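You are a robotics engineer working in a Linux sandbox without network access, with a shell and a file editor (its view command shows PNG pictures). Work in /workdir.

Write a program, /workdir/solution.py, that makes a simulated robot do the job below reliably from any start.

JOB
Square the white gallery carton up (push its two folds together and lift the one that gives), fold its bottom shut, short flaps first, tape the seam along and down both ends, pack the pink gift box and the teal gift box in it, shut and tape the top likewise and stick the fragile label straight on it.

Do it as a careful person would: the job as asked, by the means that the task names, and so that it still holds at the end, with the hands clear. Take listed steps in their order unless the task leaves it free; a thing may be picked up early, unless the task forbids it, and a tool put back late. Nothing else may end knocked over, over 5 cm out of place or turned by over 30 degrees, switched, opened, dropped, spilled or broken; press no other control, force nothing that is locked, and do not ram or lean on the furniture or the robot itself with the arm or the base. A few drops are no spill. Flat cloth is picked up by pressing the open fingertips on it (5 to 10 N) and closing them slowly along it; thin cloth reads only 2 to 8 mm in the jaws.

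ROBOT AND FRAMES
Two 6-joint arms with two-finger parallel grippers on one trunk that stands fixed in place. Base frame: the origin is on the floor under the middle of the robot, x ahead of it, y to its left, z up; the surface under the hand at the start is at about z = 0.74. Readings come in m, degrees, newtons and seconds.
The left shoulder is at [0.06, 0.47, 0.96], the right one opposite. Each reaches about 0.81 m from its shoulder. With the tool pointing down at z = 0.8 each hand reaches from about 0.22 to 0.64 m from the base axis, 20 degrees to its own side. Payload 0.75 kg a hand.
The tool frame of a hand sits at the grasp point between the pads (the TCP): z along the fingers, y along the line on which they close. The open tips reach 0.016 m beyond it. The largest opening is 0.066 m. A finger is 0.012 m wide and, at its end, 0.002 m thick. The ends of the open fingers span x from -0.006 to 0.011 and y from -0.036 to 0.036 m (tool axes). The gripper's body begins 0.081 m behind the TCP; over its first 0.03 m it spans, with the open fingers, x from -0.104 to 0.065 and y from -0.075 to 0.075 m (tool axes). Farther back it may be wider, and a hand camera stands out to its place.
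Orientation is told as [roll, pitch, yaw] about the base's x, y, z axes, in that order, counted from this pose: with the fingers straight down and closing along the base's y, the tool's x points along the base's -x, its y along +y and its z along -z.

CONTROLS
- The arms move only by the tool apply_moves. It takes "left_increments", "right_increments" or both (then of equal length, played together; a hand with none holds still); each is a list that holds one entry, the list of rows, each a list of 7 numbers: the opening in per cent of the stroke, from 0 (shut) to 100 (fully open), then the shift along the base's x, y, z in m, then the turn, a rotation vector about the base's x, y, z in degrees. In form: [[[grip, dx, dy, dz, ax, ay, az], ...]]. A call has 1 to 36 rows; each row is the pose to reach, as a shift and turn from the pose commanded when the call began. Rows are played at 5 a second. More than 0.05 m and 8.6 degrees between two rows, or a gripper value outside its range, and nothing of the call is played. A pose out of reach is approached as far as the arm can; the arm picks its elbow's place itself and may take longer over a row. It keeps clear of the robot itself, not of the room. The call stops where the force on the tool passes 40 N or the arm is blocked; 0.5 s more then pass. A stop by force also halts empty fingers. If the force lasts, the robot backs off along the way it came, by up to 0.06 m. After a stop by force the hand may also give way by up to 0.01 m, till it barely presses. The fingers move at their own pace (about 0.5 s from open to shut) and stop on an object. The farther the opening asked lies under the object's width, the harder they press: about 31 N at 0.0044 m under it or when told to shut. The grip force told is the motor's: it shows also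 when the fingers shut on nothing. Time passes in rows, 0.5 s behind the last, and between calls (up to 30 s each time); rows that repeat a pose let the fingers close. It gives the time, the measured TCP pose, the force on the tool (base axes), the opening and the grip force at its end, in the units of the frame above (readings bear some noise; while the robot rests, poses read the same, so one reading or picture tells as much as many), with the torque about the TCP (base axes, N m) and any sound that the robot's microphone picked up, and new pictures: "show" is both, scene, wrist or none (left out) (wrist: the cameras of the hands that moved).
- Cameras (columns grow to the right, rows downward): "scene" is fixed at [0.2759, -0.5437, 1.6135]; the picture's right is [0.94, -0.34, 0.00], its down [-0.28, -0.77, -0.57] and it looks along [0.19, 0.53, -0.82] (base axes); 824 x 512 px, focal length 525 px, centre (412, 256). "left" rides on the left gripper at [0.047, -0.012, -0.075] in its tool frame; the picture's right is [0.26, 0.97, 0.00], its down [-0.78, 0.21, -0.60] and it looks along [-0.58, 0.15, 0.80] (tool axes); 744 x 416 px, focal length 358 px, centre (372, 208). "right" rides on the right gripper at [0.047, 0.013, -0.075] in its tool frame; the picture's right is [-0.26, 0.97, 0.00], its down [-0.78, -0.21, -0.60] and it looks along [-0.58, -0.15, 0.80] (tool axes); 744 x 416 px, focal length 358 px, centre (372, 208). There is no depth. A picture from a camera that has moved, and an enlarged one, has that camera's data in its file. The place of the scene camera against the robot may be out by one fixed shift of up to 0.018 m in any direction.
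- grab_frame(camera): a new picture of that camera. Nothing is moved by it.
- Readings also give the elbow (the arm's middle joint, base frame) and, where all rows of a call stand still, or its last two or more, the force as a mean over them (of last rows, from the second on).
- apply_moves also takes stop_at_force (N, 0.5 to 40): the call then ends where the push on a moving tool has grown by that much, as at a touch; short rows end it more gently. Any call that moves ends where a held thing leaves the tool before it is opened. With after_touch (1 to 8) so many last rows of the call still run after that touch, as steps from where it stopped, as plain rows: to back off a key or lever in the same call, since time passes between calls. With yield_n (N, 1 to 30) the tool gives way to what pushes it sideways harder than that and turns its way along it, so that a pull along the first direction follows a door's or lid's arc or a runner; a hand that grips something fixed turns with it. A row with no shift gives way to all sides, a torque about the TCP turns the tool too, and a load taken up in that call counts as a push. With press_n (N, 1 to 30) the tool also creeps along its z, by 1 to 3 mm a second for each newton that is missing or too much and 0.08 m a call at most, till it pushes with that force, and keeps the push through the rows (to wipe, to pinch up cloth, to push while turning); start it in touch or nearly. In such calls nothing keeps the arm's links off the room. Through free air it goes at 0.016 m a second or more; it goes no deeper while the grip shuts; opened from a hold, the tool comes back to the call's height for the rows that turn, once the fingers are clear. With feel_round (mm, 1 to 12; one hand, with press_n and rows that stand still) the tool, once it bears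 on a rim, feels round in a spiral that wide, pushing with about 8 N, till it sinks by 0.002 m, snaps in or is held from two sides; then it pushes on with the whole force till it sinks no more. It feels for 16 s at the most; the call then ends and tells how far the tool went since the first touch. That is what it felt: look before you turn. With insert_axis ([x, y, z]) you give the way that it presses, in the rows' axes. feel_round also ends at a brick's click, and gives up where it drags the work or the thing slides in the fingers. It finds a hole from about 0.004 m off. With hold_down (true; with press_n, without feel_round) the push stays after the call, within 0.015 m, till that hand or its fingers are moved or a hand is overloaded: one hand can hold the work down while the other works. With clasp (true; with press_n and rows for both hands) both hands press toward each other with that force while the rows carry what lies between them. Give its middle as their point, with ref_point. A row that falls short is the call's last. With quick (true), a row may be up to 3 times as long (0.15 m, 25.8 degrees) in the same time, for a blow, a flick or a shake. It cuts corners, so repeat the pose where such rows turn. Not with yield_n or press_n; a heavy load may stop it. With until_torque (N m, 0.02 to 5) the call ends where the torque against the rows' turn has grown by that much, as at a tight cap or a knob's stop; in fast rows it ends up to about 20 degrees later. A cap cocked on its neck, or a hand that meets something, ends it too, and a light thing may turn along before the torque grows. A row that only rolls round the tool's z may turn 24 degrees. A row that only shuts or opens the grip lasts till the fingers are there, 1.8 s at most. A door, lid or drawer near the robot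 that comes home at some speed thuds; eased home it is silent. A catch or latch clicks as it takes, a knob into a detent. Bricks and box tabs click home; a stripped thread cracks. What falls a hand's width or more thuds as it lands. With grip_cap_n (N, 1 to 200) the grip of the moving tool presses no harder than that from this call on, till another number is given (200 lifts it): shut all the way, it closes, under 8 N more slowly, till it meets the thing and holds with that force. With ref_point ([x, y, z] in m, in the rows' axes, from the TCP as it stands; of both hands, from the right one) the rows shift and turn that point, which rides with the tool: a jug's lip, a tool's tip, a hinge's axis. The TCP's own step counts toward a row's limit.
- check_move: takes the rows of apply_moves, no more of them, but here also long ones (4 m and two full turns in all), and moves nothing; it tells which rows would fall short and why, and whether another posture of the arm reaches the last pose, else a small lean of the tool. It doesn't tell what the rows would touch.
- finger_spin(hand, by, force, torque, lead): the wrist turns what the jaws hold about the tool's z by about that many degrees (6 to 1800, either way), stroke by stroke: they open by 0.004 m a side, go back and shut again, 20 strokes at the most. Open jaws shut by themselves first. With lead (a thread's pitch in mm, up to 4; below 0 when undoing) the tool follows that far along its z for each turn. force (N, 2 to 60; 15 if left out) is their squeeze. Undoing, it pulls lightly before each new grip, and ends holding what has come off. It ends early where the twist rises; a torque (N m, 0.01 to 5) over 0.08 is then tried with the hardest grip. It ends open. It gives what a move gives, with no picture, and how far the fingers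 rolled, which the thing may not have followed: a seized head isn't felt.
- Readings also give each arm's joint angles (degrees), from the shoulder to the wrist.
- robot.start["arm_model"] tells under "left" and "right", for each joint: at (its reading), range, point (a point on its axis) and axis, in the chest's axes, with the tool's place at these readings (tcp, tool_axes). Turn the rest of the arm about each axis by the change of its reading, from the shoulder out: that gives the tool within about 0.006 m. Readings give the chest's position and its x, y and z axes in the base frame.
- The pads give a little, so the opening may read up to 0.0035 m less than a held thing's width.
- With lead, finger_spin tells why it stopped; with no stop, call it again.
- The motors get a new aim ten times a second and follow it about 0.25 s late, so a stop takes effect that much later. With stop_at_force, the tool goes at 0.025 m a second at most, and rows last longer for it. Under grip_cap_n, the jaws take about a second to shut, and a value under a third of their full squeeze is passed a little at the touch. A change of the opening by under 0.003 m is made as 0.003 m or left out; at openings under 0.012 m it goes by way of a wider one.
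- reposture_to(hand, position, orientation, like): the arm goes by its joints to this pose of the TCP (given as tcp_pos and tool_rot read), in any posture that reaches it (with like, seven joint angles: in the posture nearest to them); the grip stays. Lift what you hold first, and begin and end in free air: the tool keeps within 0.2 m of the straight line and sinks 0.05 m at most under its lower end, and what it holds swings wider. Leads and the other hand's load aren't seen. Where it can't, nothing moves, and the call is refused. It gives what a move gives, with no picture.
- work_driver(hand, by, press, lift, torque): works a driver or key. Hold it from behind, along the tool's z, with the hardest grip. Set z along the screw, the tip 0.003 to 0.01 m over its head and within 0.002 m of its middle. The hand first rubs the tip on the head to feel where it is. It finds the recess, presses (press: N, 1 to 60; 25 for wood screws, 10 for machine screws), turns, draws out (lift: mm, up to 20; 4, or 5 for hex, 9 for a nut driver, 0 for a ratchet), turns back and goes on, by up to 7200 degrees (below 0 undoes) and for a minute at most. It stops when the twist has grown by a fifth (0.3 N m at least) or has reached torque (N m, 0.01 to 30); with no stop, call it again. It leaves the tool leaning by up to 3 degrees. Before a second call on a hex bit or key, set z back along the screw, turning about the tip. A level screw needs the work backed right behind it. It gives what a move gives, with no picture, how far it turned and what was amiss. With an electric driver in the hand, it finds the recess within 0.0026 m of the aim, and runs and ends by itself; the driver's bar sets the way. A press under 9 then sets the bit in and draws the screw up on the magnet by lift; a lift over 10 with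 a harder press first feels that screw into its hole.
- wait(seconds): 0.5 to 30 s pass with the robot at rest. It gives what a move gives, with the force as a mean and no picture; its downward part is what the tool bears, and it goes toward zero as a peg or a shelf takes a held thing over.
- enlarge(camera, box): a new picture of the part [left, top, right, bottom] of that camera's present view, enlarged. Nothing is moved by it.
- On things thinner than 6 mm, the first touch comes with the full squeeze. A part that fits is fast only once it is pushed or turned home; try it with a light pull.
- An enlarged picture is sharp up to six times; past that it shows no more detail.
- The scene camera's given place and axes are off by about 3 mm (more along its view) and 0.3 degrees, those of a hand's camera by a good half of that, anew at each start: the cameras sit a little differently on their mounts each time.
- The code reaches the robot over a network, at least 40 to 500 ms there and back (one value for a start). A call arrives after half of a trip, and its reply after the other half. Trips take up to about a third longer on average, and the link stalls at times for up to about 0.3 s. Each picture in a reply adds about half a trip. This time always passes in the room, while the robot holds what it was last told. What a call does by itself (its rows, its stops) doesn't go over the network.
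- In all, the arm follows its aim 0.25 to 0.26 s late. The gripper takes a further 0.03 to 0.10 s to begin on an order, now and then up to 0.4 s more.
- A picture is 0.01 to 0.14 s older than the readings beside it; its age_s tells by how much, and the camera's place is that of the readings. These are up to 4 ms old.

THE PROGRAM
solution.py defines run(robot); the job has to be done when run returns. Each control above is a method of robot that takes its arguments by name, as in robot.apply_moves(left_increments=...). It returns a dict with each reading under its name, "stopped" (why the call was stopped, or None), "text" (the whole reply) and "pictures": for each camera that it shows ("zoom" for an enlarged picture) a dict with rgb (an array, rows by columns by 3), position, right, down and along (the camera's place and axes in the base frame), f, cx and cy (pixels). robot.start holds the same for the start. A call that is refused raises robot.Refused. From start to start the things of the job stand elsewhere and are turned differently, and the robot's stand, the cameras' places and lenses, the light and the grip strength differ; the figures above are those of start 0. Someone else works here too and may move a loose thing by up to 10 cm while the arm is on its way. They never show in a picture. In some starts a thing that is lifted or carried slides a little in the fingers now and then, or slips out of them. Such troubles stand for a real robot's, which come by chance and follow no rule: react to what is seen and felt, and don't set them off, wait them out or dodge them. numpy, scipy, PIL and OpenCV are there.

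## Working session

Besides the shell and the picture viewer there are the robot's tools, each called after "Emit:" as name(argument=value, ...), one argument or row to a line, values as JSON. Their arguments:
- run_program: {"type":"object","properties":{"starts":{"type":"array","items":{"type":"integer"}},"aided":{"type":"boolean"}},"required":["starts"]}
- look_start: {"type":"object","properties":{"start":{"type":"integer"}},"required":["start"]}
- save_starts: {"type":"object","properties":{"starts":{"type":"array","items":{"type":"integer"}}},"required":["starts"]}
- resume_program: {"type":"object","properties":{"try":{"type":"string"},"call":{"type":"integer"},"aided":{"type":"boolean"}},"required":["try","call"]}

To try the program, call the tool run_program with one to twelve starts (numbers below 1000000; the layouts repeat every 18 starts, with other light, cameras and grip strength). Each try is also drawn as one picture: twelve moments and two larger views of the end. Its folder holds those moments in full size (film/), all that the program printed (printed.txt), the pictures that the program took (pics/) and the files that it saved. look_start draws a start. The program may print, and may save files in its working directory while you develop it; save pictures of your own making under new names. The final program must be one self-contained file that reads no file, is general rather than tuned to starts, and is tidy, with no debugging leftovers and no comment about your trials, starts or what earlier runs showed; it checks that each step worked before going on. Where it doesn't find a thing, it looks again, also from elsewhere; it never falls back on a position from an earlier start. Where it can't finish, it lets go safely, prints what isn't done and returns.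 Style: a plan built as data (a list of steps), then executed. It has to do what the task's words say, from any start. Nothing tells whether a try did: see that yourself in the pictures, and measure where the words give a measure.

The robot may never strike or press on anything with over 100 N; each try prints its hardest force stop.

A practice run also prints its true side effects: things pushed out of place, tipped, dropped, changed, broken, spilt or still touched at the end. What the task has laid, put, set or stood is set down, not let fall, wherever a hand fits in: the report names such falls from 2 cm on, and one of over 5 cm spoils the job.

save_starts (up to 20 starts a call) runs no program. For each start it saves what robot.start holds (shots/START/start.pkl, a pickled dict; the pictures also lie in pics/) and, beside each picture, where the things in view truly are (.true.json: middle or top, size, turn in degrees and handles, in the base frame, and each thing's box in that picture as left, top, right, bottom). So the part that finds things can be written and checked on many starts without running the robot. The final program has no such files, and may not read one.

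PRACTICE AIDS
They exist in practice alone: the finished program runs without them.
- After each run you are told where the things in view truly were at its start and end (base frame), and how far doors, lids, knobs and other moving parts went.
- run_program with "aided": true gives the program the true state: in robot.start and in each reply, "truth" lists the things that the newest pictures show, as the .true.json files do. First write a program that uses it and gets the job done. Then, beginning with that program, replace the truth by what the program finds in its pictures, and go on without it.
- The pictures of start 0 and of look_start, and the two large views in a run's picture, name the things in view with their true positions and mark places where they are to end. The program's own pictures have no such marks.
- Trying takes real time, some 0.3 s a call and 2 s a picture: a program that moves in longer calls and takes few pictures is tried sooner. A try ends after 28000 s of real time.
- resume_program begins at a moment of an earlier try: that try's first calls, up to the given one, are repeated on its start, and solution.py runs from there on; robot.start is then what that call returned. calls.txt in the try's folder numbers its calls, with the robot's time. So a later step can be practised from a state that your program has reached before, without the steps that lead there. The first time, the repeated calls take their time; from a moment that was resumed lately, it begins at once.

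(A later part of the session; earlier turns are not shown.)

```bash
cd /workdir; cat src/a_geom.py src/b_arm.py src/c_view.py src/d_rig.py
```

```text
import re

import cv2
import numpy as np
from scipy.ndimage import map_coordinates
from scipy.optimize import least_squares
from scipy.spatial.transform import Rotation

# ---------------------------------------------------------------- geometry

X, Y, Z = np.eye(3)
DOWN = np.diag([-1.0, 1.0, -1.0])    # tool axes with the fingers straight down


class Trouble(Exception):
    """A step could not be done or did not work."""


def vec(*values):
    return np.array(values, float)


def unit(v):
    v = np.asarray(v, float)
    return v / np.linalg.norm(v, axis=-1, keepdims=True)


def about(axis, degrees):
    """Rotation matrices about a coordinate axis, for one angle or many."""
    a = np.radians(degrees)
    m = np.zeros(np.shape(a) + (3, 3))
    i, j = (axis + 1) % 3, (axis + 2) % 3
    m[..., axis, axis] = 1
    m[..., i, i] = m[..., j, j] = np.cos(a)
    m[..., j, i] = np.sin(a)
    m[..., i, j] = -np.sin(a)
    return m


def rx(degrees):
    return about(0, degrees)


def ry(degrees):
    return about(1, degrees)


def rz(degrees):
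    return about(2, degrees)


def spin(rotvec):
    return Rotation.from_rotvec(rotvec, degrees=True).as_matrix()


def rotvec(matrix):
    return Rotation.from_matrix(matrix).as_rotvec(degrees=True)


def angle_between(a, b):
    return np.linalg.norm(rotvec(b @ a.T))


def blend(a, b, t):
    return spin(t * rotvec(b @ a.T)) @ a


def wrap(degrees, period=360):
    return (degrees + period / 2) % period - period / 2


def cosd(degrees):
    return np.cos(np.radians(degrees))


def sind(degrees):
    return np.sin(np.radians(degrees))


def heading(v):
    return np.degrees(np.arctan2(v[1], v[0]))


def aimed(yaw, pitch=0.0, roll=0.0):
    """Tool axes with the fingers raised by pitch from straight down toward yaw."""
    return rz(yaw) @ ry(-pitch) @ DOWN @ rz(roll)


def tool_axes(along, closing):
    """Tool axes from the way the fingers point and the line on which they close."""
    z = unit(along)
    y = unit(closing - z * np.dot(closing, z))
    return np.column_stack([np.cross(y, z), y, z])


class Frame:
    """A place and axes; calling it maps its own coordinates to the parent's."""

    def __init__(self, p, R=np.eye(3)):
        self.p, self.R = np.array(p, float), np.array(R, float)

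    def __call__(self, *point):
        return self.p + np.asarray(point[0] if len(point) == 1 else point, float) @ self.R.T

    def __matmul__(self, other):
        return Frame(self(other.p), self.R @ other.R)

    def __add__(self, shift):
        return Frame(self.p + shift, self.R)

    def __sub__(self, shift):
        return Frame(self.p - shift, self.R)

    def local(self, points):
        return (np.asarray(points, float) - self.p) @ self.R

    def inverse(self):
        return Frame(-self.p @ self.R, self.R.T)

    def turned(self, R, pivot):
        return Frame(pivot + R @ (self.p - pivot), R @ self.R)

    def toward(self, other, t):
        return Frame(self.p + (other.p - self.p) * t, blend(self.R, other.R, t))


def placed(point, R, tool_point):
    """The tool frame with axes R that has its own tool_point at point."""
    return Frame(point - R @ tool_point, R)


# -------------------------------------------------------------------- arms

HANDS = ('left', 'right')
STROKE = 0.066
JOINT_LOW = vec(-173, -102, 4, -173, -103, -173)
JOINT_HIGH = vec(173, 68, 176, 173, 124, 173)
JOINT_FRICTION = vec(0.22, 1.0, 0.5, 0.28, 0.3, 0.28)    # degrees of lag either way
JOINT_PLAY = vec(0.08, 0.08, 0.1, 0.3, 0.2, 0.4)         # misses too small to mend
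JOINT_STIFFNESS = vec(2.35, 3.5, 4.5, 1.05, 1.5, 0.3)    # N m a degree
UPPER_ARM, FOREARM, HAND_LENGTH = vec(0.06, 0, 0.3), 0.3, 0.2
FLANGE = np.array([[0, 0, 1], [0, 1, 0], [-1, 0, 0.0]])
TIP = vec(0.005, 0, 0.017)    # the middle of the shut fingers' end, in tool axes


def other(hand):
    return HANDS[hand == 'left']


def fingertip(side, opening=STROKE):
    """The end of the finger on the tool's +y (side 1) or -y (side -1) side."""
    return TIP + Y * side * opening / 2


def joint_sag(q):
    return vec(0, 0.5 + 1.35 * sind(q[1] + 11.3), 0.35, 0, 0, 0)


class Arm:
    """Kinematics of one arm, as read (nominal) and as it truly stands."""

    def __init__(self, name):
        self.name = name
        self.side = 1 if name == 'left' else -1
        self.shoulder = vec(0.06, 0.47 * self.side, 0.96)
        self.errors = np.zeros(15)    # joint offsets, shoulder shift (mm), camera shift (mm) and turn

    def chain(self, q):
        """Elbow, wrist, TCP and tool axes for one row of joint angles or many."""
        q, s = np.asarray(q, float), -self.side
        R = rz(s * q[..., 0]) @ ry(q[..., 1])
        elbow = self.shoulder + R @ UPPER_ARM
        R = R @ ry(q[..., 2] - 90)
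        wrist = elbow + FOREARM * R[..., 0]
        R = R @ rx(s * q[..., 3]) @ ry(q[..., 4]) @ rx(s * q[..., 5]) @ FLANGE
        return elbow, wrist, wrist + HAND_LENGTH * R[..., 2], R

    def nominal(self, q):
        return Frame(*self.chain(q)[2:])

    def pose(self, q, errors=None):
        e = self.errors if errors is None else errors
        return self.nominal(q + e[:6]) + e[6:9] / 1000

    def give(self, q, point):
        """How far each joint yields, in degrees, to a newton along each axis at this point of the tool."""
        levers = [self.pose(q + 0.01 * joint)(point) - self.pose(q)(point) for joint in np.eye(6)]
        return np.array(levers) / np.radians(0.01) / JOINT_STIFFNESS[:, None]

    def solve_nominal(self, p, R):
        """Joint angles for one tool pose or many; NaN where it is too far."""
        s = -self.side
        w = p - HAND_LENGTH * R[..., 2] - self.shoulder
        a, b, d = np.linalg.norm(UPPER_ARM), FOREARM, np.linalg.norm(w, axis=-1)
        bend = np.degrees(np.arctan2(UPPER_ARM[0], UPPER_ARM[2]))
        with np.errstate(invalid='ignore'):
            at_shoulder = np.degrees(np.arccos((a * a + d * d - b * b) / (2 * a * d)))
            at_elbow = np.degrees(np.arccos((a * a + b * b - d * d) / (2 * a * b)))
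        waist = np.degrees(np.arctan2(w[..., 1], w[..., 0]))
        lean = np.degrees(np.arctan2(np.hypot(w[..., 0], w[..., 1]), w[..., 2])) - at_shoulder - bend
        elbow = 180 - at_elbow + bend
        M = np.swapaxes(rz(waist) @ ry(lean + elbow - 90), -1, -2) @ R @ FLANGE.T
        return np.stack([s * waist, lean, elbow,
                         s * np.degrees(np.arctan2(M[..., 1, 0], -M[..., 2, 0])),
                         np.degrees(np.arccos(np.clip(M[..., 0, 0], -1, 1))),
                         s * np.degrees(np.arctan2(M[..., 0, 1], M[..., 0, 2]))], -1)

    def solve(self, frames):
        """Joint readings along a path of true tool frames, for both postures of the wrist."""
        p, R = np.array([f.p for f in frames]), np.array([f.R for f in frames])
        q = self.solve_nominal(p - self.errors[6:9] / 1000, R)
        both = np.array([q, flipped(q)]) - self.errors[:6]
        return both[:, :1] + np.cumsum(wrap(np.diff(both, axis=1, prepend=both[:, :1])), axis=1)

    def follow(self, frames, start):
        """Joint readings along a path that begins at start; raises Trouble if the arm cannot follow it."""
        q = min(self.solve(frames), key=lambda q: np.abs(wrap(q[0] - start)).sum())
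        q = q - 360 * np.round((q[0] - start) / 360)
        bad = ~(leeway(q) >= -1)
        if bad.any():
            i = int(np.argmax(bad))
            raise Trouble(f'the {self.name} hand cannot reach {frames[i].p.round(3)} (joints {q[i].round()})')
        return q


def flipped(q):
    """The other posture of the wrist for the same tool pose."""
    return wrap(q * vec(1, 1, 1, 1, -1, 1) + vec(0, 0, 0, 180, 0, 180))


def leeway(q):
    """Degrees left to the nearest joint limit."""
    return np.minimum(q - JOINT_LOW, JOINT_HIGH - q).min(-1)


# ----------------------------------------------------------------- cameras

CAMERA_PLACE = {'left': vec(0.047, -0.012, -0.075), 'right': vec(0.047, 0.013, -0.075)}


class View:
    """A picture, with the camera's place as told and as it truly is."""

    def __init__(self, picture, arm=None, q=None):
        self.rgb = np.asarray(picture['rgb'])[..., :3]
        self.f, self.centre = picture['f'], vec(picture['cx'], picture['cy']) - 0.5
        axes = np.column_stack([picture['right'], picture['down'], picture['along']])
        self.told = Frame(picture['position'], Rotation.from_matrix(axes).as_matrix())
        self.arm, self.q, self.frame = arm, q, self.told

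    def camera(self, errors):
        """The camera's true frame, given the errors of its arm or, for the scene camera, its own."""
        if self.arm is None:
            return Frame(self.told.p + errors[:3] / 1000, spin(errors[3:]) @ self.told.R)
        mount = self.arm.nominal(self.q).inverse() @ self.told
        return self.arm.pose(self.q, errors) @ Frame(mount.p + errors[9:12] / 1000, spin(errors[12:]) @ mount.R)

    def project(self, points, frame=None):
        d = (frame or self.frame).local(points)
        return self.centre + self.f * d[..., :2] / np.maximum(d[..., 2:], 1e-3)

    def rays(self, pixels):
        u = (np.asarray(pixels, float) - self.centre) / self.f
        return np.concatenate([u, np.ones_like(u[..., :1])], -1) @ self.frame.R.T

    def onto(self, pixels, z):
        """The points at height z that these pixels show."""
        d = self.rays(pixels)
        return self.frame.p + d * (z - self.frame.p[2]) / d[..., 2:]

    def sample(self, image, points, outside=0):
        """The image resampled at a grid of points in the room."""
        u = self.project(points).astype(np.float32)
        return cv2.remap(image, u[..., 0], u[..., 1], cv2.INTER_LINEAR, borderValue=outside)


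# ------------------------------------------------------------------ motion

class Drive:
    """How far each joint's order has to lead it against sag and friction; learnt on the way."""

    def __init__(self):
        self.up, self.down = JOINT_FRICTION.copy(), -JOINT_FRICTION
        self.way = np.zeros(6)         # the way each joint last went, from -1 to 1
        self.learnt_at = np.full(6, 999.0)

    def order(self, q, way):
        return q - joint_sag(q) + (1 + way) / 2 * self.up + (1 - way) / 2 * self.down

    def learn(self, q, miss):
        miss = 0.6 * np.clip(miss, -1.5, 1.5) * (np.abs(self.way) > 0.8)
        elsewhere = np.abs(q - self.learnt_at).max() > 8
        self.up += miss * ((self.way > 0) | elsewhere)
        self.down += miss * ((self.way < 0) | elsewhere)
        middle, half = (self.up + self.down) / 2, (self.up - self.down) / 2
        half = np.clip(half, 0.4 * JOINT_FRICTION, 1.8 * JOINT_FRICTION)
        self.up, self.down, self.learnt_at = middle + half, middle - half, q


class Rig:
    """Moves the hands to true poses."""

    def __init__(self, robot):
        self.robot, self.reading = robot, dict(robot.start)
        self.arms = {h: Arm(h) for h in HANDS}
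        self.drives = {h: Drive() for h in HANDS}
        self.goal = {h: self.q(h) for h in HANDS}         # joint readings aimed at
        self.command = {h: None for h in HANDS}           # what the robot was last told
        self.opening = {h: STROKE for h in HANDS}
        self.scene_errors = np.zeros(6)

    def call(self, name, **arguments):
        try:
            reply = getattr(self.robot, name)(**arguments)
        except self.robot.Refused as refusal:
            raise Trouble(f'{name} was refused: {refusal}')
        self.reading.update(reply)
        return reply

    def read_pose(self, h):
        R = Rotation.from_euler('xyz', self.reading[h + '_tool_rot'], degrees=True).as_matrix()
        return Frame(self.reading[h + '_tcp_pos'], R @ DOWN)

    def q(self, h):
        """The joint readings, refined by the tool pose, which is told more finely."""
        coarse = np.delete(np.array(self.reading[h + '_joint angles'], float), 2)
        pose = self.read_pose(h)
        fine = self.arms[h].solve_nominal(pose.p, pose.R)
        return next((q for q in (fine, flipped(fine)) if np.abs(q - coarse).max() < 0.5), coarse)

    def pose(self, h):
        return self.arms[h].pose(self.q(h))

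    def aim(self, h):
        return self.arms[h].pose(self.goal[h])

    def force(self, h):
        return np.array(self.reading[h + '_ft_force'], float)

    def pressing(self, h, frame, force, point=TIP):
        """The pose to aim at so that the hand, stopped at frame, pushes with this force."""
        arm = self.arms[h]
        q = min(arm.solve([frame])[:, 0], key=lambda q: np.abs(wrap(q - self.goal[h])).sum())
        if not np.isfinite(q).all():
            raise Trouble(f'the {h} hand cannot reach {frame.p.round(3)}')
        return arm.pose(q + arm.give(q, point) @ force)

    def effort(self, h, point=TIP):
        """The force with which this point of the hand pushes, from how far the joints lag."""
        q = self.q(h)
        weight = 1 / (JOINT_FRICTION + 0.2)
        return np.linalg.lstsq(self.arms[h].give(q, point) * weight[:, None], (self.goal[h] - q) * weight)[0]

    def width(self, h):
        return self.reading[h + '_gripper_width']

    def view(self, camera, picture=None):
        picture = picture or self.call('grab_frame', camera=camera)['pictures'][camera]
        view = View(picture) if camera == 'scene' else View(picture, self.arms[camera], self.q(camera))
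        view.frame = view.camera(self.scene_errors if camera == 'scene' else self.arms[camera].errors)
        return view

    def repose(self, h, q):
        """Goes to joint angles by an absolute order, after which the command is known exactly."""
        pose = self.arms[h].nominal(q)
        rpy = Rotation.from_matrix(pose.R @ DOWN).as_euler('xyz', degrees=True)
        self.call('reposture_to', hand=h, position=pose.p.tolist(), orientation=rpy.tolist(),
                  like=np.insert(q, 2, 0).tolist())
        self.command[h], self.goal[h], self.drives[h].way = pose, self.q(h), np.zeros(6)

    def orders(self, tracks):
        """Rows of {hand: (ordered pose, opening, joint angles, way)}, each short enough to be played."""
        last = {h: (self.command[h], self.opening[h], self.goal[h], self.drives[h].way) for h in tracks}
        rows = []
        for i in range(len(next(iter(tracks.values()))[0])):
            row = {}
            for h, (joints, openings) in tracks.items():
                step, way = joints[i] - last[h][2], last[h][3]
                way = way + (np.sign(step) - way) * (1 - np.exp(-(step / 0.03) ** 2))
                row[h] = self.arms[h].nominal(self.drives[h].order(joints[i], way)), openings[i], joints[i], way
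            n = 1 + int(max(max(np.linalg.norm(row[h][0].p - last[h][0].p) / 0.049,
                                angle_between(row[h][0].R, last[h][0].R) / 8.4) for h in row))
            rows += [{h: (last[h][0].toward(row[h][0], k / n), *row[h][1:]) for h in row} for k in range(1, n + 1)]
            last = row
        return rows

    def play(self, tracks, hold=0, **options):
        """Plays {hand: (rows of joint angles, openings)}; returns the reason of a stop, or None."""
        rows = self.orders(tracks)
        rows += rows[-1:] * hold
        for part in np.array_split(np.array(rows), -(-len(rows) // 36)):
            increments = {h + '_increments': [[[float(np.clip(100 * row[h][1] / STROKE, 0, 100)),
                                                *(row[h][0].p - self.command[h].p).tolist(),
                                                *rotvec(row[h][0].R @ self.command[h].R.T).tolist()] for row in part]]
                          for h in tracks}
            stopped = self.call('apply_moves', **increments, **options)['stopped']
            if stopped:
                found = re.search(r'row (\d+)', stopped)
                last = part[min(int(found.group(1)), len(part)) - 1] if found else part[0]
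                for h in tracks:
                    self.opening[h], self.goal[h], self.drives[h].way = last[h][1], self.q(h), np.zeros(6)
                    self.command[h] = self.arms[h].nominal(self.goal[h] - joint_sag(self.goal[h]))
                return stopped
            for h in tracks:
                self.command[h], self.opening[h], self.goal[h], self.drives[h].way = part[-1][h]
        return None

    def move(self, step=0.03, turn=5.5, hold=0, options=None, **paths):
        """Moves one hand or both along straight pieces. A waypoint is a Frame,
        an opening, or both as a pair; the hands reach their n-th waypoints together."""
        paths = {h: w if isinstance(w, list) else [w] for h, w in paths.items()}
        now = {h: (self.aim(h), self.opening[h]) for h in paths}
        frames, openings = {h: [now[h][0]] for h in paths}, {h: [] for h in paths}
        for i in range(max(map(len, paths.values()))):
            then = {}
            for h, path in paths.items():
                w = path[min(i, len(path) - 1)]
                then[h] = w if isinstance(w, tuple) else (w, now[h][1]) if isinstance(w, Frame) else (now[h][0], w)
            n = max(1, *(int(np.ceil(max(np.linalg.norm(then[h][0].p - now[h][0].p) / step,
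                                         angle_between(now[h][0].R, then[h][0].R) / turn) - 1e-6)) for h in paths))
            for h in paths:
                for t in np.arange(1, n + 1) / n:
                    frames[h].append(now[h][0].toward(then[h][0], t))
                    openings[h].append(now[h][1] + (then[h][1] - now[h][1]) * t)
            now = then
        tracks = {h: (self.arms[h].follow(frames[h], self.goal[h])[1:], openings[h]) for h in paths}
        return self.play(tracks, hold, **(options or {}))

    def sweep(self, h, corners, opening=None):
        """Follows straight pieces in joint space."""
        arm, rows, q = self.arms[h], [], self.goal[h]
        for corner in corners:
            line = q + (corner - q) * np.linspace(0, 1, 41)[:, None]
            _, _, p, R = arm.chain(line)
            cost = np.max([np.linalg.norm(np.diff(p, axis=0), axis=1) / 0.034,
                           np.linalg.norm(rotvec(R[1:] @ R[:-1].transpose(0, 2, 1)), axis=1) / 6.0,
                           np.abs(np.diff(line, axis=0)).max(1) / 8.0], axis=0) + 1e-9
            total = np.r_[0, np.cumsum(cost)]
            n = int(np.ceil(total[-1]))
            rows += [q + (corner - q) * np.interp(total[-1] * (k + 1) / n, total, np.linspace(0, 1, 41))
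                     for k in range(n)]
            q = corner
        return self.play({h: (rows, [self.opening[h] if opening is None else opening] * len(rows))})

    def settle(self, *hands, within=0.001, tries=3):
        """Removes what is left of the tracking error, in free air."""
        for _ in range(tries):
            tracks = {}
            for h in hands:
                q, goal = self.q(h), self.goal[h]
                if np.abs(self.aim(h)(TIP) - self.pose(h)(TIP)).max() > within:
                    self.drives[h].learn(q, goal - q)
                    tracks[h] = [goal], [self.opening[h]]
                    self.goal[h] = np.where(np.abs(goal - q) > JOINT_PLAY, q, goal)
            if not tracks:
                return
            self.play(tracks)
```

```bash
cd /workdir; cat src/e_space.py src/f_mover.py src/g_things.py; cat dev/devrig.py; cat dev/mk dev/see dev/lib.py
```

```text
# -------------------------------------------------------------- free space


class Boxes:
    """Oriented boxes: middles, axes and half sizes, with any leading dimensions."""

    def __init__(self, middle, axes, half):
        self.middle, self.axes, self.half = middle, axes, np.broadcast_to(half, middle.shape)

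    @staticmethod
    def spanning(*spans):
        """Boxes along the axes, each given as (x0, x1, y0, y1, z0, z1)."""
        s = np.array(spans, float).reshape(-1, 3, 2)
        return Boxes(s.mean(2), np.tile(np.eye(3), (len(s), 1, 1)), np.abs(s[..., 1] - s[..., 0]) / 2)

    @staticmethod
    def join(parts):
        return Boxes(np.concatenate([b.middle for b in parts], -2), np.concatenate([b.axes for b in parts], -3),
                     np.concatenate([b.half for b in parts], -2))

    def carried(self, p, R):
        """The boxes, moved by one pose or by many."""
        return Boxes(p[..., None, :] + self.middle @ np.swapaxes(R, -1, -2), R[..., None, :, :] @ self.axes, self.half)

    def at(self, frame):
        return self.carried(frame.p, frame.R)

    def gaps(self, other, most=0.05):
        """For each of many poses of these boxes, their least separation from the others, capped."""
        shape = self.middle.shape[:1] + other.middle.shape[-2:]
        middle, half = np.broadcast_to(other.middle, shape), np.broadcast_to(other.half, shape)
        axes = np.broadcast_to(other.axes, shape + (3,))
        offset = np.einsum('nakj,nkji->naki', self.middle[:, :, None] - middle[:, None], axes)
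        rough = np.linalg.norm(np.maximum(np.abs(offset) - half[:, None], 0), axis=-1)
        n, a, k = np.nonzero(rough - np.linalg.norm(self.half, axis=-1)[..., None] < most)
        t, ha, hb = offset[n, a, k], self.half[n, a], half[n, k]
        edges = np.swapaxes(self.axes[n, a], -1, -2) @ axes[n, k]
        crossed = np.cross(edges[:, :, None], np.eye(3)).reshape(-1, 9, 3)
        length = np.linalg.norm(crossed, axis=-1, keepdims=True)
        normals = np.concatenate([edges, np.broadcast_to(np.eye(3), edges.shape),
                                  np.where(length > 1e-3, crossed / np.maximum(length, 1e-3), X)], 1)
        apart = (np.abs(normals @ t[..., None]) - np.abs(normals) @ hb[..., None]
                 - np.abs(normals @ np.swapaxes(edges, -1, -2)) @ ha[..., None]).max((1, 2))
        gaps = np.full(shape[0], float(most))
        np.minimum.at(gaps, n, apart)
        return gaps


HAND_BODY = Boxes.spanning((-0.030, 0.032, -0.076, 0.076, -0.104, -0.079),    # rail
                           (-0.114, 0.014, -0.025, 0.025, -0.143, -0.101),    # motor and depth camera
                           (0.030, 0.068, -0.033, 0.033, -0.098, -0.076),     # small camera
                           (-0.035, 0.035, -0.035, 0.035, -0.235, -0.140))    # wrist
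FINGER_SLICES = ((-0.004, 0.014, 0.008, 0.000, 0.017), (-0.009, 0.019, 0.015, -0.020, 0.000),
                 (-0.015, 0.026, 0.025, -0.045, -0.020), (-0.027, 0.032, 0.028, -0.079, -0.045))
TABLE_TOP = 0.74
TABLE = Boxes.spanning((0.17, 1.3, -1, 1, 0.6, TABLE_TOP))
TRUNK = Boxes.spanning((-0.3, 0.17, -0.62, 0.62, 0.5, 0.833))


def hand_boxes(opening, skip=0):
    """The hand in tool axes, without the first skip slices of its fingers."""
    fingers = [(x0, x1, side * opening / 2, side * (opening / 2 + thick), z0, z1)
               for x0, x1, thick, z0, z1 in FINGER_SLICES[skip:] for side in (1, -1)]
    return Boxes.join([HAND_BODY, Boxes.spanning(*fingers)]) if fingers else HAND_BODY


def link_boxes(a, b, radius):
    along = unit(b - a)
    across = unit(np.cross(Z + 0.01 * X, along))
    half = np.linalg.norm(b - a, axis=-1, keepdims=True) / 2 * X + radius * vec(0.7, 1, 1)
    axes = np.stack([along, across, np.cross(along, across)], -1)
    return Boxes(((a + b) / 2)[..., None, :], axes[..., None, :, :], half[..., None, :])


def arm_boxes(arm, q, tool):
    """The arm at these joint readings, with the boxes that ride on its tool."""
    elbow, wrist, p, R = arm.chain(q + arm.errors[:6])
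    shift = arm.errors[6:9] / 1000
    return Boxes.join([tool.carried(p + shift, R), link_boxes(elbow + shift, wrist + shift, 0.038),
                       link_boxes(arm.shoulder + 0 * elbow, elbow, 0.04)])


def find_route(start, goal, gaps, margin=0.015):
    """Corners of a way in joint space along which gaps(q) stays over the margin,
    or over as much of it as the two ends have themselves."""
    ends = gaps(np.array([start, goal]))
    if ends[1] < -0.002:
        raise Trouble('there is no room for the hand')
    weight = vec(1, 1, 0.7, 0.4, 0.5, 0.3)

    def free(a, b):
        q = a + (b - a) * np.linspace(0, 1, 2 + int(np.abs((b - a) * weight).max() / 1.0))[:, None]
        need = np.minimum(*(gap - 0.001 + 0.0008 * np.abs((q - end) * weight).max(1)
                            for gap, end in zip(ends, (start, goal))))
        return (gaps(q) >= np.minimum(need, margin)).all()

    if free(start, goal):
        return [goal]
    random = np.random.default_rng(0)
    trees = [[start], [-1]], [[goal], [-1]]
    low = np.maximum(np.minimum(start, goal) - vec(35, 45, 35, 50, 45, 60), JOINT_LOW)
    high = np.minimum(np.maximum(start, goal) + vec(35, 15, 35, 50, 45, 60), JOINT_HIGH)
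    for i in range(4000):
        (nodes, parents), (others, _) = trees[i % 2], trees[1 - i % 2]
        sample = random.uniform(low, high)
        near = int(np.argmin(np.linalg.norm((np.array(nodes) - sample) * weight, axis=1)))
        reach = random.choice([4, 10, 25]) / np.linalg.norm((sample - nodes[near]) * weight)
        new = nodes[near] + (sample - nodes[near]) * min(1, reach)
        if not free(nodes[near], new):
            continue
        nodes.append(new)
        parents.append(near)
        meet = int(np.argmin(np.linalg.norm((np.array(others) - new) * weight, axis=1)))
        if free(new, others[meet]):
            break
    else:
        raise Trouble('no free way was found for the arm')
    halves = []
    for (nodes, parents), k in zip(trees, (len(nodes) - 1, meet)[::1 - 2 * (i % 2)]):
        halves.append([])
        while k >= 0:
            halves[-1].append(nodes[k])
            k = parents[k]
    way = halves[0][::-1] + halves[1]
    for _ in range(60):
        if len(way) < 3:
            break
        a, b = np.sort(random.uniform(0, len(way) - 1, 2))
        qa, qb = (way[int(s)] + (way[int(s) + 1] - way[int(s)]) * (s % 1) for s in (a, b))
        if int(a) < int(b) and free(qa, qb):
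            way = way[:int(a) + 1] + [qa, qb] + way[int(b) + 1:]
    corners, k = [], 0
    while k < len(way) - 1:
        k = next(j for j in range(len(way) - 1, k, -1) if j == k + 1 or free(way[k], way[j]))
        corners.append(way[k])
    return corners


class Mover(Rig):
    """Finds postures and ways for the hands among the things on the table."""

    def __init__(self, robot):
        super().__init__(robot)
        self.things = {}                          # name: anything with a boxes() method
        self.loads = {h: None for h in HANDS}     # boxes that ride on a tool, in its axes

    def tool(self, h, opening=None, skip=0):
        hand = hand_boxes(self.opening[h] if opening is None else opening, skip)
        return hand if self.loads[h] is None else Boxes.join([hand, self.loads[h]])

    def surroundings(self, h, ignore=()):
        parts = [TRUNK] + [thing.boxes() for name, thing in self.things.items() if name not in ignore]
        if 'table' not in ignore:
            parts.append(TABLE)
        if other(h) not in ignore:
            parts.append(arm_boxes(self.arms[other(h)], self.goal[other(h)], self.tool(other(h))))
        return Boxes.join(parts)

    def rate(self, h, frames, tool, around):
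        """The better wrist posture for a path, as (score, joints, boxes); a score under 0 rules it out."""
        best = -np.inf, None, None
        for q in self.arms[h].solve(frames):
            if not leeway(q).min() > 1:
                continue
            ease = min(leeway(q).min() / 12, (np.abs(q[:, 4]).min() - 8) / 15, (q[:, 2].min() - 22) / 22)
            if ease < 0:
                continue
            boxes = arm_boxes(self.arms[h], q, tool)
            score = min(1, ease, boxes.gaps(around, 0.02).min() / 0.015)
            score *= 1 - np.abs(q[0] - self.goal[h]).sum() / 4000
            if score > best[0]:
                best = score, q, boxes
        return best

    def choose(self, h, path, options, opening=None, ignore=(), skip=2, keep=None):
        """Rates path(*option) for all options; gives the best as (option, joints), or the ranking's head."""
        tool, around = self.tool(h, opening, skip), self.surroundings(h, ignore)
        rated = [(self.rate(h, path(*option), tool, around), i, option) for i, option in enumerate(options)]
        rated = [(score * (1 - 0.15 * i / len(rated)), option, q, boxes)
                 for (score, q, boxes), i, option in rated if score > 0]
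        if not rated:
            raise Trouble(f'the {h} hand has no posture for {path.__name__.replace("_", " ")}')
        rated.sort(key=lambda r: -r[0])
        return rated[:keep] if keep else rated[0][1:3]

    def travel(self, h, q, opening=None, ignore=()):
        """Goes to these joint readings round whatever is in the way."""
        tool = self.tool(h, max(self.opening[h], opening or 0))
        around = self.surroundings(h, ignore)
        route = find_route(self.goal[h], q, lambda rows: arm_boxes(self.arms[h], rows, tool).gaps(around, 0.02))
        stopped = self.sweep(h, route, opening)
        if stopped:
            raise Trouble(f'the {h} arm was stopped on its way: {stopped}')

    def reach(self, h, frame, opening=None, ignore=()):
        def its_next_place():
            return [frame]
        self.travel(h, self.choose(h, its_next_place, [()], opening, ignore)[1][0], opening, ignore)


# ------------------------------------------------------------------ things

LENGTH, WIDTH, HEIGHT = 0.2, 0.14, 0.1       # the carton, between its creases
FLAP, CARD, INSET = 0.07, 0.0035, 0.003
SHORT, LONG, SIDES = (0, 180), (90, 270), (0, 90, 180, 270)
CREASE = {0: 0.047, 90: 0.051, 180: 0.047, 270: 0.051}    # from the middle of each wall
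GIFT = vec(0.125, 0.056, 0.034)
GIFT_SHAPE = Boxes.spanning((-GIFT[0] / 2, GIFT[0] / 2, -GIFT[1] / 2, GIFT[1] / 2, 0, GIFT[2]))
FEEDER_TOP = 0.075
FEEDER_SHAPE = Boxes.spanning((-0.06, 0.06, -0.059, 0.059, 0, FEEDER_TOP),
                              (-0.038, 0.038, -0.085, -0.059, FEEDER_TOP - 0.004, FEEDER_TOP))
BOARD_SHAPE = Boxes.spanning((0, 0.2, -0.23, 0.23, 0, 0.09), (0.03, 0.2, -0.23, 0.23, 0.09, 0.18),
                             (0.06, 0.2, -0.23, 0.23, 0.18, 0.27))
# The tape gun, lying on its side: x toward the nose, z along the rollers.
GUN_ROLL, GUN_ROLLER, ROLLER_RADIUS = vec(0.038, 0.0085, 0), vec(0.143, -0.0515, 0), 0.012
GUN_HANDLE_Y = -0.017
GUN_SHAPE = Boxes.spanning((-0.154, -0.024, -0.028, -0.006, -0.02, 0.02), (-0.016, 0.092, -0.03, 0.047, -0.029, 0.029),
                           (0, 0.076, -0.046, 0.063, -0.029, 0.029), (0.09, 0.134, -0.055, 0, -0.029, 0.026),
                           (0.131, 0.155, -0.0635, -0.0395, -0.029, 0.026))


class Thing:
    """A rigid thing: its frame and its shape in that frame."""

    def __init__(self, frame, shape):
        self.frame, self.shape = frame, shape

    def boxes(self):
        return self.shape.at(self.frame)


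class Carton:
    """The carton. Its frame lies in its middle, x along the seams, z toward the flaps in work.
    A wall is named by the heading of its outer face, a flap by its wall and its end (1 upper, -1 lower).
    Skew is how far the short walls are turned from square; flap angles count inward from straight."""

    def __init__(self, frame, skew=0.0, flaps=None):
        self.frame, self.skew = frame, skew
        self.flaps = dict(flaps or {(side, end): 0.0 for side in SIDES for end in (1, -1)})

    def wall(self, side):
        """A wall's frame: x out of its face, z toward the upper flaps."""
        if side in SHORT:
            R, middle = rz(side + self.skew), rz(side) @ X * LENGTH / 2
        else:
            R, middle = rz(side), rz(side + self.skew) @ X * WIDTH / 2
        return self.frame @ Frame(middle + R @ X * CARD / 2, R)

    def flap(self, side, end=1, angle=None):
        """A flap's frame: x out of its face, z from its crease to its edge."""
        angle = self.flaps[side, end] if angle is None else angle
        return self.wall(side) @ Frame(Z * end * CREASE[side], rx(90 - 90 * end) @ ry(-angle))

    def boxes(self):
        parts = []
        for side in SIDES:
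            half = (WIDTH if side in SHORT else LENGTH) / 2
            parts.append(Boxes.spanning((-CARD / 2, CARD / 2, -half, half, -CREASE[side], CREASE[side])).at(self.wall(side)))
            flap = Boxes.spanning((-CARD / 2, CARD / 2, INSET - half, half - INSET, 0, FLAP))
            parts += [flap.at(self.flap(side, end)) for end in (1, -1)]
        return Boxes.join(parts)


import os, glob, pickle, builtins
def print(*a):
    with open('log.txt','a') as f: f.write(' '.join(str(x) for x in a)+'\n')
np.set_printoptions(suppress=True,linewidth=200)
class _P(pickle.Pickler):
    def reducer_override(s,o):
        if isinstance(o,type) and o.__name__ in globals() and globals()[o.__name__] is o and o.__module__ not in('builtins',) and not o.__module__.startswith(('numpy','scipy')): return eval,(f'__import__("builtins")._G["{o.__name__}"]',)
        return NotImplemented
builtins._G=globals()
Arm.joints=lambda s,fr:max(s.solve(fr),key=lambda q:(leeway(q).min()>0)+0.5*(q[0,4]>0))
class Dev(Mover):
    def __init__(s,robot):
        s.arms={h:Arm(h) for h in HANDS}
        super().__init__(robot); s.n=0; s.truth={}; s.mem={}
        s.scene0={k:v for k,v in robot.start.get('pictures',{}).get('scene',{}).items() if k!='rgb'}
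        s.resumed=os.path.exists('/workdir/dev/resume.txt')
        if s.resumed:
            t,n=open('/workdir/dev/resume.txt').read().split()
            s.__dict__.update(pickle.load(open(glob.glob(f'/workdir/runs/{t}*')[0]+f'/st/{n}.pkl','rb'))); s.n=int(n); s.resumed=True
        s.note(robot.start)
    def note(s,r):
        for t in r.get('truth') or []: s.truth[t['name'].replace('white gallery ','')]=t
    def save(s):
        os.makedirs('st',exist_ok=True); d={k:v for k,v in s.__dict__.items() if k!='robot'}; d['reading']={k:v for k,v in s.reading.items() if k!='pictures'}
        with open(f'st/{s.n}.pkl','wb') as f: _P(f).dump(d)
    def call(s,name,**k):
        s.save(); r=super().call(name,**k); s.n+=1; s.note(r)
        extra=[l for l in r.get('text','').split('\n') if l and not l.startswith(('time','left_','right_','chest','left joints','right joints','stopped in','stops so far'))]
        if extra and name not in('grab_frame','enlarge'): print('TEXT',s.n,extra)
        if r.get('stopped'): print('STOP',s.n,r['stopped'][:110])
        return r
    def pic(s,c): return s.call('grab_frame',camera=c)['pictures'][c]
    def zoom(s,c,box): return s.call('enlarge',camera=c,box=[int(b) for b in box])['pictures']['zoom']
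    def peek(s,P,r=0.22):
        p=s.scene0; d=np.subtract(P,p['position']); z=d@p['along']; u,v=p['cx']+p['f']*(d@p['right'])/z,p['cy']+p['f']*(d@p['down'])/z; w=r*p['f']/z
        return s.zoom('scene',[max(0,u-w),max(0,v-w*0.7),min(824,u+w),min(512,v+w*0.7)])
    def st(s,*hs):
        for h in hs or HANDS:
            print(f"[{s.n}] t={s.reading['time']:.0f} {h[0]} p{s.pose(h).p.round(4)} e{((s.pose(h).p-s.aim(h).p)*1000).round().astype(int)} a{angle_between(s.pose(h).R,s.aim(h).R):.1f} F{s.force(h)} w{s.width(h)} g{s.reading[h+'_gripper_force']}")
    def th(s): return s.truth['carton left wall']['now']
    def cs(s,tag=''):
        t=s.truth; c=t.get('carton',{})
        f=lambda e:' '.join(f"{w[0].upper()}{t[k]['now']:.0f}" for w in ('left','right','front','back') for k in [f'carton {w} {e} flap'] if k in t)
        print(f'[{s.n}]{tag}',c.get('centre'),c.get('yaw'),c.get('tilt'),'th',s.th() if 'carton left wall' in t else '?','bot',f('bottom'),'top',f('top'))
    def known(s,start):
        for h in HANDS: s.arms[h].errors=np.array(CAL[start][h],float)
    def go(s,h,F,opening=None): return s.sweep(h,s.arms[h].joints([F]),opening)
CAL={6:{'left':[0.9,0.1,-0.3,-3.4,-0.8,0.5,-5.8,-4.4,-0.1,-0.3,0.4,0.8,0.5,0.3,0],'right':[-0.9,0,-0.2,2.5,-0.2,0.5,-0.9,-0.6,0,-0.2,-0.8,-0.1,0.1,0.3,0]},
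     7:{'left':[0.2,0.3,-0.7,-2.1,3.0,2.6,5.4,-2.9,-4.6,-2.7,0.2,-3.5,0.1,0,0],'right':[0.6,0.1,0.2,-1.5,1.3,-1.4,6.4,0.1,0.7,-1,0.2,0.7,0,0.2,0]},
     2:{'left':[0.1,0.2,-0.2,-0.5,0,-4.9,-1.2,0.2,0.4,-2.1,-0.8,2.6,0.2,0,0],'right':[0.1,0.4,0.2,-1.1,0.9,6.8,5.4,2.4,3.8,2.2,-0.2,-0.1,0,0,0]}}
def run(robot):
    g=Dev(robot)
    try: experiment(g)
    except Trouble as e:
        import traceback; print('TROUBLE',e,[f.lineno-EXP0 for f in traceback.extract_tb(e.__traceback__) if f.name=='experiment'])
    g.save(); print('end call',g.n)
def K_of(g):
    "carton frame from the truth: origin mid front wall inner face, x bottom->top, y toward left wall, z inward"
    t=g.truth; b,p=t['carton front bottom flap'],t['carton front top flap']
    x=unit(np.subtract(p['pivot'],b['pivot'])); y=unit(np.array(b['axis'],float)); x=unit(x-y*(x@y)); R=np.column_stack([x,y,np.cross(x,y)])
    return Frame(np.array(t['carton']['centre'])+R[:,2]*0.00175,R)

def load_truth(g):
    t=g.truth; F=lambda k:Frame([*t[k]['centre'][:2],TABLE_TOP],rz(t[k]['yaw']))
    for k,n in (('pink gift box','pink'),('teal gift box','teal')):
        if k in t: g.things[n]=Thing(F(k),GIFT_SHAPE)
    if 'label feeder' in t: g.things['feeder']=Thing(F('label feeder'),FEEDER_SHAPE)
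    if 'red tape gun' in t and t['red tape gun']['tilt']<2 and t['red tape gun']['centre'][2]<0.772: g.things['gun']=Thing(F('red tape gun')+Z*0.029,GUN_SHAPE)
    if 'board' not in g.things: c=t['carton']['centre']; g.things['board']=Thing(Frame(vec(c[0]+0.26,c[1]-0.08,TABLE_TOP)),BOARD_SHAPE)
class Tube:
    """The carton before it is stood up. Its frame lies in the middle of the lowest wall:
    x from the bottom flaps to the top flaps, y toward the left fold, z into the tube."""

    def __init__(self, frame, angle=2.0):
        self.frame, self.angle = frame, angle

    def shape(self):
        ends = (-HEIGHT / 2 - FLAP, HEIGHT / 2 + FLAP)
        rise = rx(-self.angle)
        parts = [Boxes.spanning((*ends, -LENGTH / 2, LENGTH / 2, -CARD, 0)),
                 Boxes.spanning((*ends, -LENGTH / 2, LENGTH / 2, 0, CARD)).at(Frame(rise @ Y * -WIDTH)),
                 Boxes.spanning((*ends, -WIDTH, 0, 0, CARD)).at(Frame(Y * LENGTH / 2, rise)),
                 Boxes.spanning((*ends, -WIDTH, 0, -CARD, 0)).at(Frame(-Y * LENGTH / 2, rise))]
        return Boxes.join(parts)

    def boxes(self):
        return self.shape().at(self.frame)



def true_carton(g,up='bottom',near=None):
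    "Carton from the truth, z toward the flaps named up; x heading nearest to near"
    if type(g.robot).__name__=='R' and isinstance(g.things.get('carton'),Carton): return g.things['carton']
    t=g.truth; K=K_of(g); th=g.th(); mid=K(rx(-th)@Y*-WIDTH/2)
    z=K.R[:,0]*(-1 if up=='bottom' else 1); x=K.R[:,1]
    if near is not None and x@rz(near)@X<0: x=-x
    R=np.column_stack([x,np.cross(z,x),z]); C=Carton(Frame(mid,R))
    e=(K.R@rx(-th)@-Y)@R; C.skew=wrap(heading(e)-90,180)
    C.names={}
    for w in ('left','right','front','back'):
        d={'left':K.R[:,1],'right':-K.R[:,1],'front':-K.R[:,2],'back':K.R[:,2]}[w]@R; side=int(round(heading(d)/90)*90)%360; C.names[side]=w
        for e in ('bottom','top'): C.flaps[side,1 if e==up else -1]=t[f'carton {w} {e} flap']['now']
    g.things['carton']=C
    return C
def cc(g,tag='',up='bottom',near=135):
    C=true_carton(g,up,near); F=C.frame
    print(f'[{g.n}]{tag}',F.p.round(4),f'psi {heading(F.R[:,0]):.1f} tilt {np.degrees(np.arccos(F.R[2,2])):.1f} skew {C.skew:.1f} up',[round(C.flaps[s,1]) for s in SIDES],'low',[round(C.flaps[s,-1]) for s in SIDES])
    return C
def gun_truth(g,G):
    t=g.truth['red tape gun']; return f"gun off {((np.array(t['centre'])-G.p)@G.R*1000).round()} handle {(G.local(t['handles'][0])*1000).round()}" if 'handles' in t else t
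def look(g,h,P,dirs,d=0.16,opening=STROKE):
    "aim the hand camera at P from one of the directions (heading, elevation)"
    def looking(yaw,pitch,roll): R=aimed(yaw,pitch,roll); return [placed(P,R,vec(0.0,0,d-0.075))]
    o,q=g.choose(h,looking,dirs,opening,skip=0); print('look',o); g.travel(h,q[0],opening); return g.pic(h)
def true_gun(g):
    "gun frame from the truth, its roll about the handle taken from the hand"
    t=g.truth['red tape gun']; G=g.pose('right')@g.held.inverse(); c,hp=np.array(t['centre']),np.array(t['handles'][0])
    a,b=unit(G.R@vec(-0.0935,-0.017,0)),unit(hp-c); k=np.cross(a,b)
    return Frame(c,spin(np.degrees(k))@G.R)
#!/bin/bash
# mk file [try call]
cd /workdir; cat src/[a-y]_*.py dev/devrig.py > solution.py; echo "EXP0=$(( $(wc -l < solution.py) + 1 ))" >> solution.py; cat $1 >> solution.py
if [ -n "$2" ]; then echo "$2 $3" > dev/resume.txt; else rm -f dev/resume.txt; fi
python3 dev/dry.py ${DRY:-6} $V
#!/bin/bash
# see [n last pics] [cols] [scale]
cd /workdir; d=$(dev/last); cat $d/log.txt; python3 dev/mont.py pics/m.png ${2:-2} ${3:-0.7} $(ls $d/pics/*.png | tail -${1:-4})
"loads the sources for offline use"
import glob,pickle,builtins,json,sys,os
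for _f in sorted(glob.glob('/workdir/src/[a-y]_*.py')): exec(compile(open(_f).read(),_f,'exec'))
_print=print
exec(open('/workdir/dev/devrig.py').read()); print=_print
def state(run,n): return pickle.load(open(glob.glob(f'/workdir/runs/{run}*')[0]+f'/st/{n}.pkl','rb'))
def rig(run,n):
    g=Dev.__new__(Dev); g.__dict__.update(state(run,n)); return g
from PIL import Image
def loadpic(path):
    p=json.load(open(path[:-4]+'.json')); p['rgb']=np.array(Image.open(path).convert('RGB')); return p
def views(run):
    "(call number, camera, View) of all grab_frame pictures of a run"
    d=glob.glob(f'/workdir/runs/{run}*')[0]; out=[]
    files=[f for f in sorted(glob.glob(d+'/pics/*.png')) if not os.path.basename(f).startswith('000')]
    calls=[int(l.split()[0]) for l in open(d+'/calls.txt') if 'grab_frame' in l or 'enlarge' in l]
    for f,n in zip(files,calls[-len(files):]):
        cam=f.split('_')[-1][:-4]; g=rig(run,n); g.__dict__.setdefault('scene_errors',np.zeros(6))
        out.append((n,cam,g.view('scene' if cam=='zoom' else cam,loadpic(f))))
    return out
def plan_view(v,F,xr,yr,res=0.0005,grid=0.02):
    xs=np.arange(xr[0],xr[1],res); ys=np.arange(yr[1],yr[0],-res); P=F(np.stack([*np.meshgrid(xs,ys),np.zeros((len(ys),len(xs)))],-1))
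    im=v.sample(v.rgb,P).copy()
    if grid:
        for x in np.arange(np.ceil(xr[0]/grid),xr[1]/grid)*grid:
            u=int(round((x-xr[0])/res)); im[::3,min(u,len(xs)-1)]=(0,255,255); cv2.putText(im,f'{x*1000:.0f}',(u+1,10),0,0.35,(0,0,255))
        for y in np.arange(np.ceil(yr[0]/grid),yr[1]/grid)*grid:
            u=int(round((yr[1]-y)/res)); im[min(u,len(ys)-1),::3]=(0,255,255); cv2.putText(im,f'{y*1000:.0f}',(1,u-2),0,0.35,(0,0,255))
    return im
def show(ims,cols=1,name='m'):
    h=max(i.shape[0] for i in ims); w=max(i.shape[1] for i in ims); rows=-(-len(ims)//cols); M=np.zeros((rows*h,cols*w,3),np.uint8)
    for k,i in enumerate(ims): M[k//cols*h:k//cols*h+i.shape[0],k%cols*w:k%cols*w+i.shape[1]]=i if i.ndim==3 else i[...,None]
    Image.fromarray(M).save(f'/workdir/pics/{name}.png')
```

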